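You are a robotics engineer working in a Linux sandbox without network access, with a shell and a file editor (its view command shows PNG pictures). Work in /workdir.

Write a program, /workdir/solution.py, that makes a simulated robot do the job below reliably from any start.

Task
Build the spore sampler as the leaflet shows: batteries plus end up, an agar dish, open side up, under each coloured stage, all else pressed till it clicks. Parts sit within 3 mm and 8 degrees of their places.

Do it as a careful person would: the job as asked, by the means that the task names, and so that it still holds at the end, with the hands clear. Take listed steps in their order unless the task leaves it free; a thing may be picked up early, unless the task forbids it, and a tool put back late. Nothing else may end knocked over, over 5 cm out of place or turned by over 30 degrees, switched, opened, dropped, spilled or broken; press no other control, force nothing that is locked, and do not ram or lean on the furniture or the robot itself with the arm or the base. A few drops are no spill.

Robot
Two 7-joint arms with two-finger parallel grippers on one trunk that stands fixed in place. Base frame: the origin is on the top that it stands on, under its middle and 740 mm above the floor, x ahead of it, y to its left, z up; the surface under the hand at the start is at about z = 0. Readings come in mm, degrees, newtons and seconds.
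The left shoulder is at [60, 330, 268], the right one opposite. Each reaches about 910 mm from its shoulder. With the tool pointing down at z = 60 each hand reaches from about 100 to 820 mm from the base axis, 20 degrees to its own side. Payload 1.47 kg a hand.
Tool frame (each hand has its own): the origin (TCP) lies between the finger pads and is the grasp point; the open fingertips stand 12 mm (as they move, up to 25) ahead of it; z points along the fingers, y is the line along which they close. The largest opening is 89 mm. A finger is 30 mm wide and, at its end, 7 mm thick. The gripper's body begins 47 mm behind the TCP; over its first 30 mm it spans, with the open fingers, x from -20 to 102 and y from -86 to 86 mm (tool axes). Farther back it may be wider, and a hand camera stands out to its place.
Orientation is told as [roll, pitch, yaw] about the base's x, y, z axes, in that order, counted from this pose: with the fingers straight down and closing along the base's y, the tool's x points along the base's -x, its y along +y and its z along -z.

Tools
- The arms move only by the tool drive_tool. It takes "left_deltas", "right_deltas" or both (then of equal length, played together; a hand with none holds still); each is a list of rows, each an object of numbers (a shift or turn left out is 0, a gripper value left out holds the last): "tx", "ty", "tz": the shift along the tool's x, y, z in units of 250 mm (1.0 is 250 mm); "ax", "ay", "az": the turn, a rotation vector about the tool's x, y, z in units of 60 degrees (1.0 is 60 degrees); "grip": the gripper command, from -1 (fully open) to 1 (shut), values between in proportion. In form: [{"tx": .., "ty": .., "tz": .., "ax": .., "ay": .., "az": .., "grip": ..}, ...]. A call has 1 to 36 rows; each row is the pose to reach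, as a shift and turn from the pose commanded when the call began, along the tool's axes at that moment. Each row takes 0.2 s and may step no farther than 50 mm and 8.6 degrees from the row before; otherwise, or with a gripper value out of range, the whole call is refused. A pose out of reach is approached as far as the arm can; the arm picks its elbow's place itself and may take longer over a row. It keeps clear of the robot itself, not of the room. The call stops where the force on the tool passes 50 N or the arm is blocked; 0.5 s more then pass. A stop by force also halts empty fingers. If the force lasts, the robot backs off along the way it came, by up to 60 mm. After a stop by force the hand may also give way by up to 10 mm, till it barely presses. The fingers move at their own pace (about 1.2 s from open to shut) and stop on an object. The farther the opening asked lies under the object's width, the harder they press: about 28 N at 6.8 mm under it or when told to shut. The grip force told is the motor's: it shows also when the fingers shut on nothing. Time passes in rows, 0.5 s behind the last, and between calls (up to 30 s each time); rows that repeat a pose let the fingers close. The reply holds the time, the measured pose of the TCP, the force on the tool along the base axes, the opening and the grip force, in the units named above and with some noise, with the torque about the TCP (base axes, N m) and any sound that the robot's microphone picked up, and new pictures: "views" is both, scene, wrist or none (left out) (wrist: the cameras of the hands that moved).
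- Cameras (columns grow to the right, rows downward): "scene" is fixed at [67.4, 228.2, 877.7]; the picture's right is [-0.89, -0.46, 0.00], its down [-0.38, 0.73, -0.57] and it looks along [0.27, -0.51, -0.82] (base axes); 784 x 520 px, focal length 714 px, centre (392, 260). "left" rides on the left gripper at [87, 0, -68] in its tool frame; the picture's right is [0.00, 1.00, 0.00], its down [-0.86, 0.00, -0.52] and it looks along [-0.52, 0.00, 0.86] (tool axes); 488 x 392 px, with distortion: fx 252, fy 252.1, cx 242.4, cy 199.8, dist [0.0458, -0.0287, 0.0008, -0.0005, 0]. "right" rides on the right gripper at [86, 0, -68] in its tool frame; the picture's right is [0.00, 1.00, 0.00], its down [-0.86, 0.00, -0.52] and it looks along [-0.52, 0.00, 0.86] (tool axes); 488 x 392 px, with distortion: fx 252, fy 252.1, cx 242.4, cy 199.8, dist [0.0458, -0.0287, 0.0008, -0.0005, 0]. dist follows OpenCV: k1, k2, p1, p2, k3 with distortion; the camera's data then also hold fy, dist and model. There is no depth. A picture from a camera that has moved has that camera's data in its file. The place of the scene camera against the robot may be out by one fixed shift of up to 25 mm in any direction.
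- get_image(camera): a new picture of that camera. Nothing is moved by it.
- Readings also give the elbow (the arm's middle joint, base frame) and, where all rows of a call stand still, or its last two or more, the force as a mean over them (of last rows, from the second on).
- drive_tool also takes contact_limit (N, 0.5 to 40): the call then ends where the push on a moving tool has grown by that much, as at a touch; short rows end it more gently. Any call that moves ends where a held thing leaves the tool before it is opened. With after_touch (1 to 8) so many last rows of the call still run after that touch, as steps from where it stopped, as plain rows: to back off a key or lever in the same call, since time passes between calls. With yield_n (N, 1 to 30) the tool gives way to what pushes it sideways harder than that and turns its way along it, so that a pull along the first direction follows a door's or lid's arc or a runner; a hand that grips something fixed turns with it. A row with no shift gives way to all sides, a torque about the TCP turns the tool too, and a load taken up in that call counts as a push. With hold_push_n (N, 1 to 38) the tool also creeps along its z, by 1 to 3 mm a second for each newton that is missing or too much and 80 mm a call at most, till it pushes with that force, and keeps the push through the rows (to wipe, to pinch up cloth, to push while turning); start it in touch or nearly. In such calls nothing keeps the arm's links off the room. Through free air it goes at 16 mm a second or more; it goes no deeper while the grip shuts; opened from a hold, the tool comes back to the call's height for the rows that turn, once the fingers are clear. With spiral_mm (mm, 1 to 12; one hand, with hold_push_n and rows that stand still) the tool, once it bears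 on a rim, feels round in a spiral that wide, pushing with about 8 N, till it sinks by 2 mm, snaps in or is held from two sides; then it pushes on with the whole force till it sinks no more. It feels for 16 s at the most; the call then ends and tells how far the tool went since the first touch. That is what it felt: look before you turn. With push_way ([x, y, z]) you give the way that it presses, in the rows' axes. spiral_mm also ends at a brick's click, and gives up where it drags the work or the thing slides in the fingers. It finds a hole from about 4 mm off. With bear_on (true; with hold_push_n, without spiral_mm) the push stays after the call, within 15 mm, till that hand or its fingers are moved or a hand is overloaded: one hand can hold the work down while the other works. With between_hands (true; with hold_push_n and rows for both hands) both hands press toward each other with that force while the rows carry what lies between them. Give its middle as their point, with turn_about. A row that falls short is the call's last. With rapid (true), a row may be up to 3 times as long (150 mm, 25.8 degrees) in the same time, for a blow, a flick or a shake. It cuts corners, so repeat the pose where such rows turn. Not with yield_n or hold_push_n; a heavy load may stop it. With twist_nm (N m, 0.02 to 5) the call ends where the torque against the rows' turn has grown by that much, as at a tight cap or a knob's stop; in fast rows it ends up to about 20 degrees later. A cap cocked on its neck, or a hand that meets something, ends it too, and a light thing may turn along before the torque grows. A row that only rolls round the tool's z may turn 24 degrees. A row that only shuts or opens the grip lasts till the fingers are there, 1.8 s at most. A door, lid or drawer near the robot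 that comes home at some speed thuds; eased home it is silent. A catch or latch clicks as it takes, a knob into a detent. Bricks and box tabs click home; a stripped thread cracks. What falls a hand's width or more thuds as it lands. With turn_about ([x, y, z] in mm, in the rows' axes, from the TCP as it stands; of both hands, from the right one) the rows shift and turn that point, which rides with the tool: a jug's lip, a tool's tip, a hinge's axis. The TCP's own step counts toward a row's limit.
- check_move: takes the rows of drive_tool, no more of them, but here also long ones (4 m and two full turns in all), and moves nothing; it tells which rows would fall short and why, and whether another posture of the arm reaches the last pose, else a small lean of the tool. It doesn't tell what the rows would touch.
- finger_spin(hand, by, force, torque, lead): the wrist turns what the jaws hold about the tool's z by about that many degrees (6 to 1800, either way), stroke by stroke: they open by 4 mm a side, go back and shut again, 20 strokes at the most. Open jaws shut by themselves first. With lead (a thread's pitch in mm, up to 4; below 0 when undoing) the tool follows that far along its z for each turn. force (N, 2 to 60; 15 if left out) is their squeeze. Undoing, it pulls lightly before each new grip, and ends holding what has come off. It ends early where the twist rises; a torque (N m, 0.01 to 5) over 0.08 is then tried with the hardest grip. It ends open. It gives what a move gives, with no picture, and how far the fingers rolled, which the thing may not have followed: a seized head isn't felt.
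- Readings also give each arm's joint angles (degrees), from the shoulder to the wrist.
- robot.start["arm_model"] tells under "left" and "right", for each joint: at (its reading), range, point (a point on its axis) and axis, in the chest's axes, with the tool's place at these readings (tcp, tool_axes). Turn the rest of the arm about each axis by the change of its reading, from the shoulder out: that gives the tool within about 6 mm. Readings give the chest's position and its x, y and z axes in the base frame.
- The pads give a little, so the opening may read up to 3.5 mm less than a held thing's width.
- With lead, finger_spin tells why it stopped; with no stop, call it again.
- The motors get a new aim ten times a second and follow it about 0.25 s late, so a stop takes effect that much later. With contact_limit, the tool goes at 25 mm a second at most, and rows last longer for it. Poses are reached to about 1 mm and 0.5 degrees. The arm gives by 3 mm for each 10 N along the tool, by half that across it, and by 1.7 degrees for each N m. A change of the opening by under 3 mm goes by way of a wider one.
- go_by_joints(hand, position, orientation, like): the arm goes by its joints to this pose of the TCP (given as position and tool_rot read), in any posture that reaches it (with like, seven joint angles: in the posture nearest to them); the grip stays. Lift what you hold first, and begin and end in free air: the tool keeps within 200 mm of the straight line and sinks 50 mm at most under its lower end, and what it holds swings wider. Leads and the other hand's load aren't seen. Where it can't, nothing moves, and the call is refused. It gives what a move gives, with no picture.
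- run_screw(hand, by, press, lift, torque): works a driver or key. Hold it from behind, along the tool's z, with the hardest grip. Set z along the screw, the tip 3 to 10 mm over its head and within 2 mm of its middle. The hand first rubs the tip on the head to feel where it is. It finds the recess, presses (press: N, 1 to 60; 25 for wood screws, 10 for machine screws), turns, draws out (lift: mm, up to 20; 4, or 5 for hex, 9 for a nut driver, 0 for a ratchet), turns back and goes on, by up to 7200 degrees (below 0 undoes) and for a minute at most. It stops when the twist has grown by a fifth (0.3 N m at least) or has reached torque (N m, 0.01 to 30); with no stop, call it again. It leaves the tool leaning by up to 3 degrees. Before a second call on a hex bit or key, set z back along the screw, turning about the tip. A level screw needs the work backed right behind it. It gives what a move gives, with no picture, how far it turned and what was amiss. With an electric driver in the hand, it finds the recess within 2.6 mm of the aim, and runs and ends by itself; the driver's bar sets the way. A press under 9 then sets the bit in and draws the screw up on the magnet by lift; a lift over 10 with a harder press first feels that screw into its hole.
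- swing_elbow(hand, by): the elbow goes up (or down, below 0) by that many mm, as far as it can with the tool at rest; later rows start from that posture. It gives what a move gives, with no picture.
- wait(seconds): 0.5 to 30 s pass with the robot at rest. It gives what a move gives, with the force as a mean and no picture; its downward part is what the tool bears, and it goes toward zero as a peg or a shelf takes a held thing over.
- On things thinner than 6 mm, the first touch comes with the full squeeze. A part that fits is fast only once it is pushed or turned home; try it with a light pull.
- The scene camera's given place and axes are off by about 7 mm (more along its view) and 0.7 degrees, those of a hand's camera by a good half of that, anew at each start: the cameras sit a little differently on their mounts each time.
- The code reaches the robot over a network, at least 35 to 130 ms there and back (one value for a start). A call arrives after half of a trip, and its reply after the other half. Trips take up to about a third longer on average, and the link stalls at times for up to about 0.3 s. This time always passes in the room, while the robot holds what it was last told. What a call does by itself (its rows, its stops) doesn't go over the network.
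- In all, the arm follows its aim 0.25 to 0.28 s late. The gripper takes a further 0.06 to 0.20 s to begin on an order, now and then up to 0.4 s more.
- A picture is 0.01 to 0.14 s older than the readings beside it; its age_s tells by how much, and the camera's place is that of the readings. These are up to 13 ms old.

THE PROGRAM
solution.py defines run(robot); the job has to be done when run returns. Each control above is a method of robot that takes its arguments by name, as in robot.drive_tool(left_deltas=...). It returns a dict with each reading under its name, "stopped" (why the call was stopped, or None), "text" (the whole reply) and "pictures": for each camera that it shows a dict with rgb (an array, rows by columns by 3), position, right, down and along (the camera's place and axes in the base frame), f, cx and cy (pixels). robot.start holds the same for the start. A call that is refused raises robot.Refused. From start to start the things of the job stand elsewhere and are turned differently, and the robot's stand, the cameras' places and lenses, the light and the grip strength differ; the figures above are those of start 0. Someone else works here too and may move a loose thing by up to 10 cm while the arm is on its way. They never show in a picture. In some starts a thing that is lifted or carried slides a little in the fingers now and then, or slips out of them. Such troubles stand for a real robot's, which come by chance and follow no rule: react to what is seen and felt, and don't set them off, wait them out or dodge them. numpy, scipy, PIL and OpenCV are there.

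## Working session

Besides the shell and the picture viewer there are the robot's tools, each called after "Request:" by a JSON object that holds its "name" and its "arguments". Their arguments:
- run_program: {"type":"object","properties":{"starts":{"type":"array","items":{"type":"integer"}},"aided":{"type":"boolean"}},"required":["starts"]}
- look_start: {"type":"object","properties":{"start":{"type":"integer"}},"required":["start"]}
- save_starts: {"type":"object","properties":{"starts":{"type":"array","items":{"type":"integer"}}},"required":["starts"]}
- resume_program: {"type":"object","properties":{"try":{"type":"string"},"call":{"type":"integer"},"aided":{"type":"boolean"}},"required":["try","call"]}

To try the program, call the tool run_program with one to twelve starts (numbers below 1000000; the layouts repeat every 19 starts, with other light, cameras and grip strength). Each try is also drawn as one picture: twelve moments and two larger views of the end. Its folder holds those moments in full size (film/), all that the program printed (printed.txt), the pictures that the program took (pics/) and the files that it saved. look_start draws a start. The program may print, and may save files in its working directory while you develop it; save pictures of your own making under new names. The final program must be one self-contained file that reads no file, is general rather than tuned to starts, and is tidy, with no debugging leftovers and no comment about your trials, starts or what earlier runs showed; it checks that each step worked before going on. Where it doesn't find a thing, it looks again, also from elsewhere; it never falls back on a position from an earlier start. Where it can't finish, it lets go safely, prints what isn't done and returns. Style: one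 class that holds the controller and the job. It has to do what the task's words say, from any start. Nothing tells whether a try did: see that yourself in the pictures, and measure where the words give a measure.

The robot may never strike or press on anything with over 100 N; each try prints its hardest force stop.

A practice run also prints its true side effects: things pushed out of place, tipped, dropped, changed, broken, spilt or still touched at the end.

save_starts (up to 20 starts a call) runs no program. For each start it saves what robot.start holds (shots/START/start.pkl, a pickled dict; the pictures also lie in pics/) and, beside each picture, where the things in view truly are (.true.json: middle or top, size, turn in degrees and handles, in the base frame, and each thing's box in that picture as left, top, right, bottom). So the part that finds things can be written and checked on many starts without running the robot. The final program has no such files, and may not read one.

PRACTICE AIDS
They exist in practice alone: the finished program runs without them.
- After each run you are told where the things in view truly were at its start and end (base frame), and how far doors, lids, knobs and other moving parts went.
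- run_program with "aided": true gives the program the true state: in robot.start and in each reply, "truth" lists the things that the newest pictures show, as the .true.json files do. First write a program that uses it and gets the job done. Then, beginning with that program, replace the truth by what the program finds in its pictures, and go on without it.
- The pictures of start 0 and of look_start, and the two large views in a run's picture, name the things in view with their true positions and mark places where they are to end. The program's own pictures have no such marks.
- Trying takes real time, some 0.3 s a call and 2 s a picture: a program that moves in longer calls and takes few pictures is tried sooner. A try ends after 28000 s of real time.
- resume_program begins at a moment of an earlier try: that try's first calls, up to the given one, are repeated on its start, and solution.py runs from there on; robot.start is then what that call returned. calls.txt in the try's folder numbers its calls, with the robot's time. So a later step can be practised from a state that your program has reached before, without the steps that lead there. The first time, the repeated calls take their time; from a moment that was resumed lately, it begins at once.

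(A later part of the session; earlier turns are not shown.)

View /workdir/tmp/m1.png

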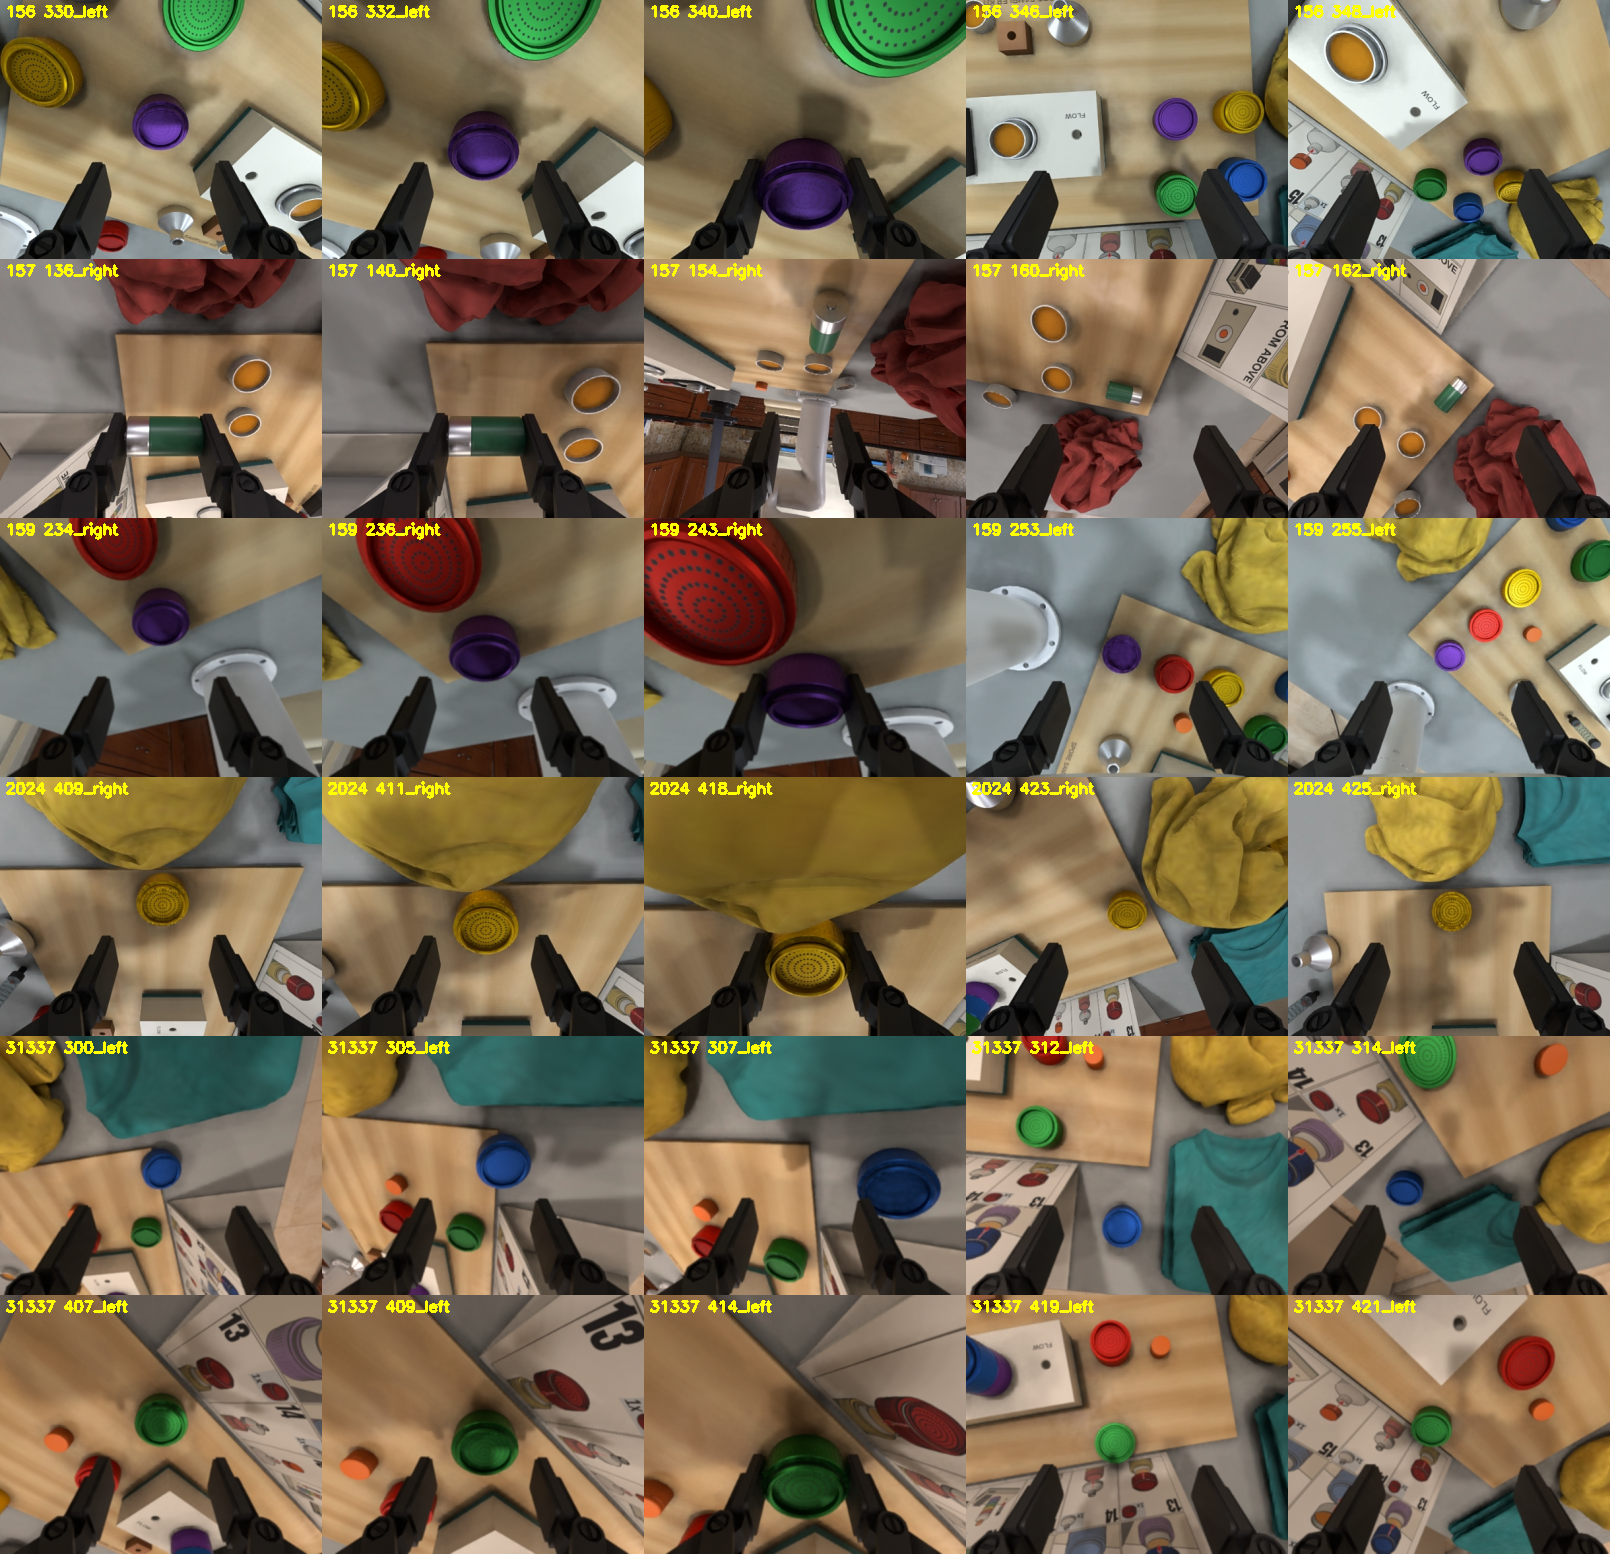

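View /workdir/tmp/m2.png

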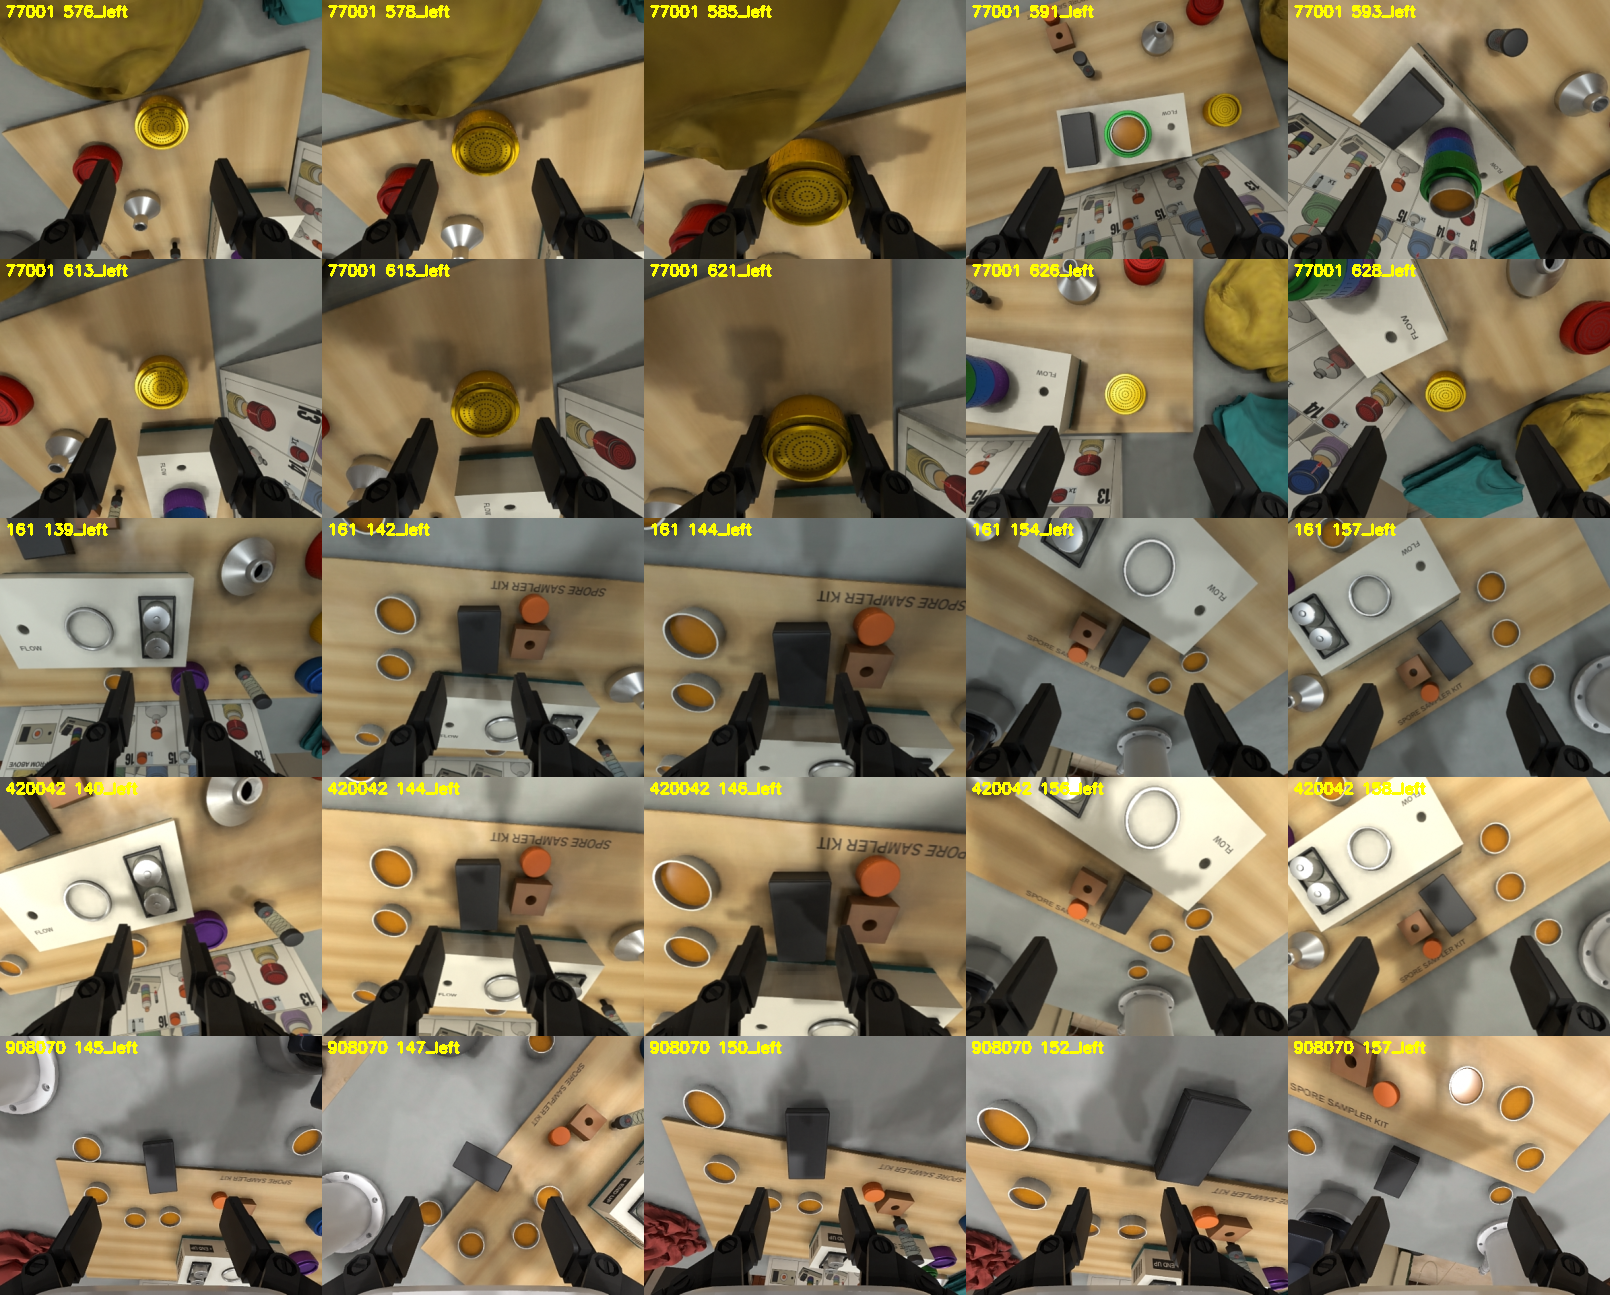

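```bash
cd /workdir; cmp solution.py runs/054_start143/solution.py && cmp solution.py runs/055_start908070/solution.py && echo "same file as ran"; grep -n "^class \|^import\|^from\|^def run" solution.py; grep -n -i "open(\|truth\|pickle\|imread\|imwrite\|np.load\|np.save\|debug\|sleep\|todo" solution.py; grep -n "print(" solution.py; awk 'length>120' solution.py | wc -l
```

```text
same file as ran
7:from collections import Counter
8:from functools import lru_cache
9:from itertools import product
10:from types import SimpleNamespace as Record
12:import cv2
13:import numpy as np
14:from scipy.spatial.transform import Rotation
346:class SporeSampler:
1797:def run(robot):
1790:            print("Not fitted:", ", ".join(SHAPES[kind].name for kind, _ in STEPS[done:]))
1792:            print("Joints that didn't click:", unfastened)
1794:            print("The spore sampler is built.")
0
```

View /workdir/runs/055_start908070/film.png

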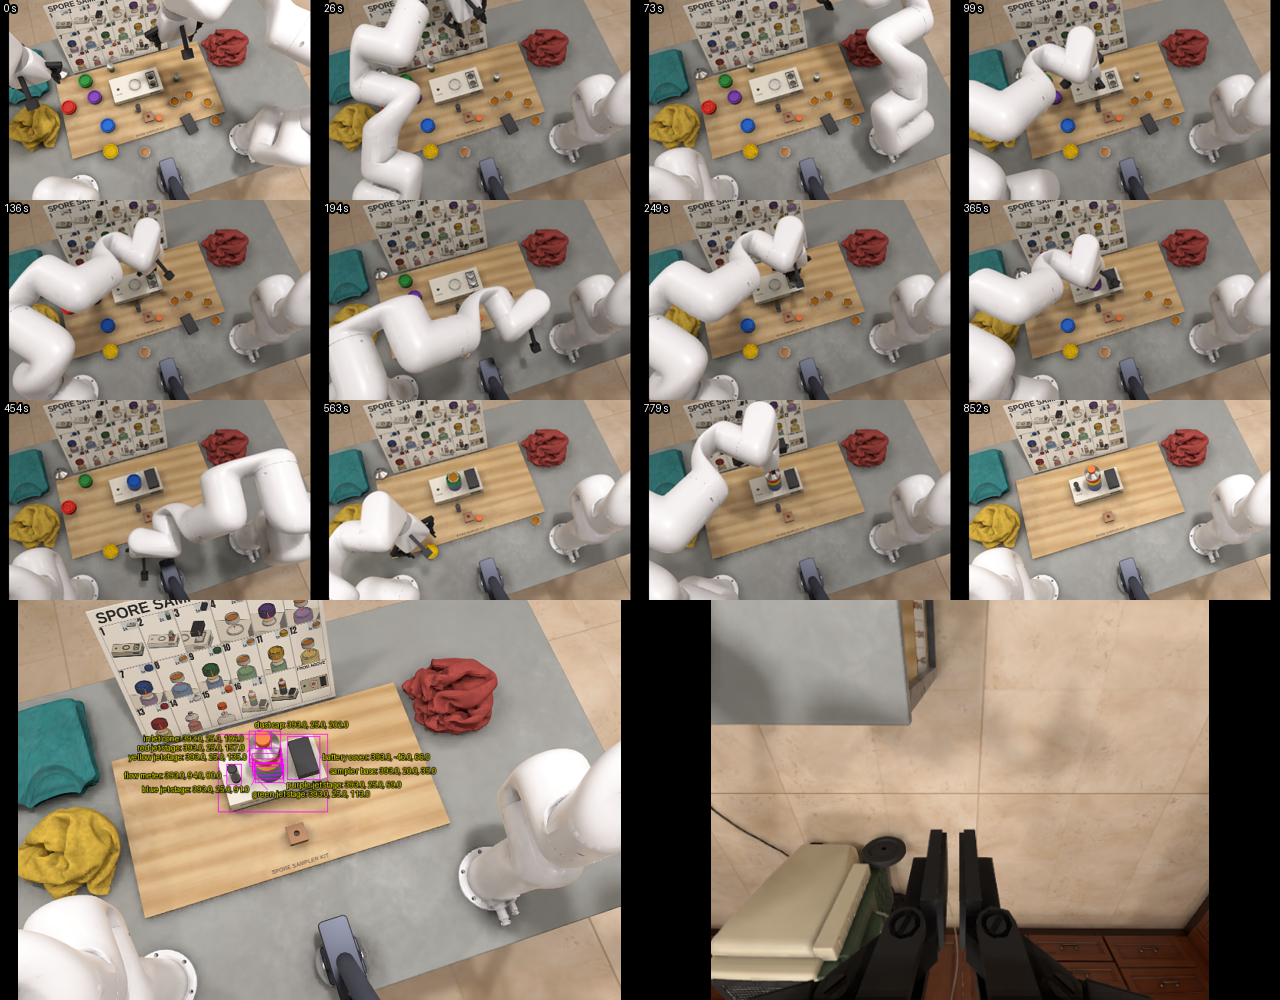

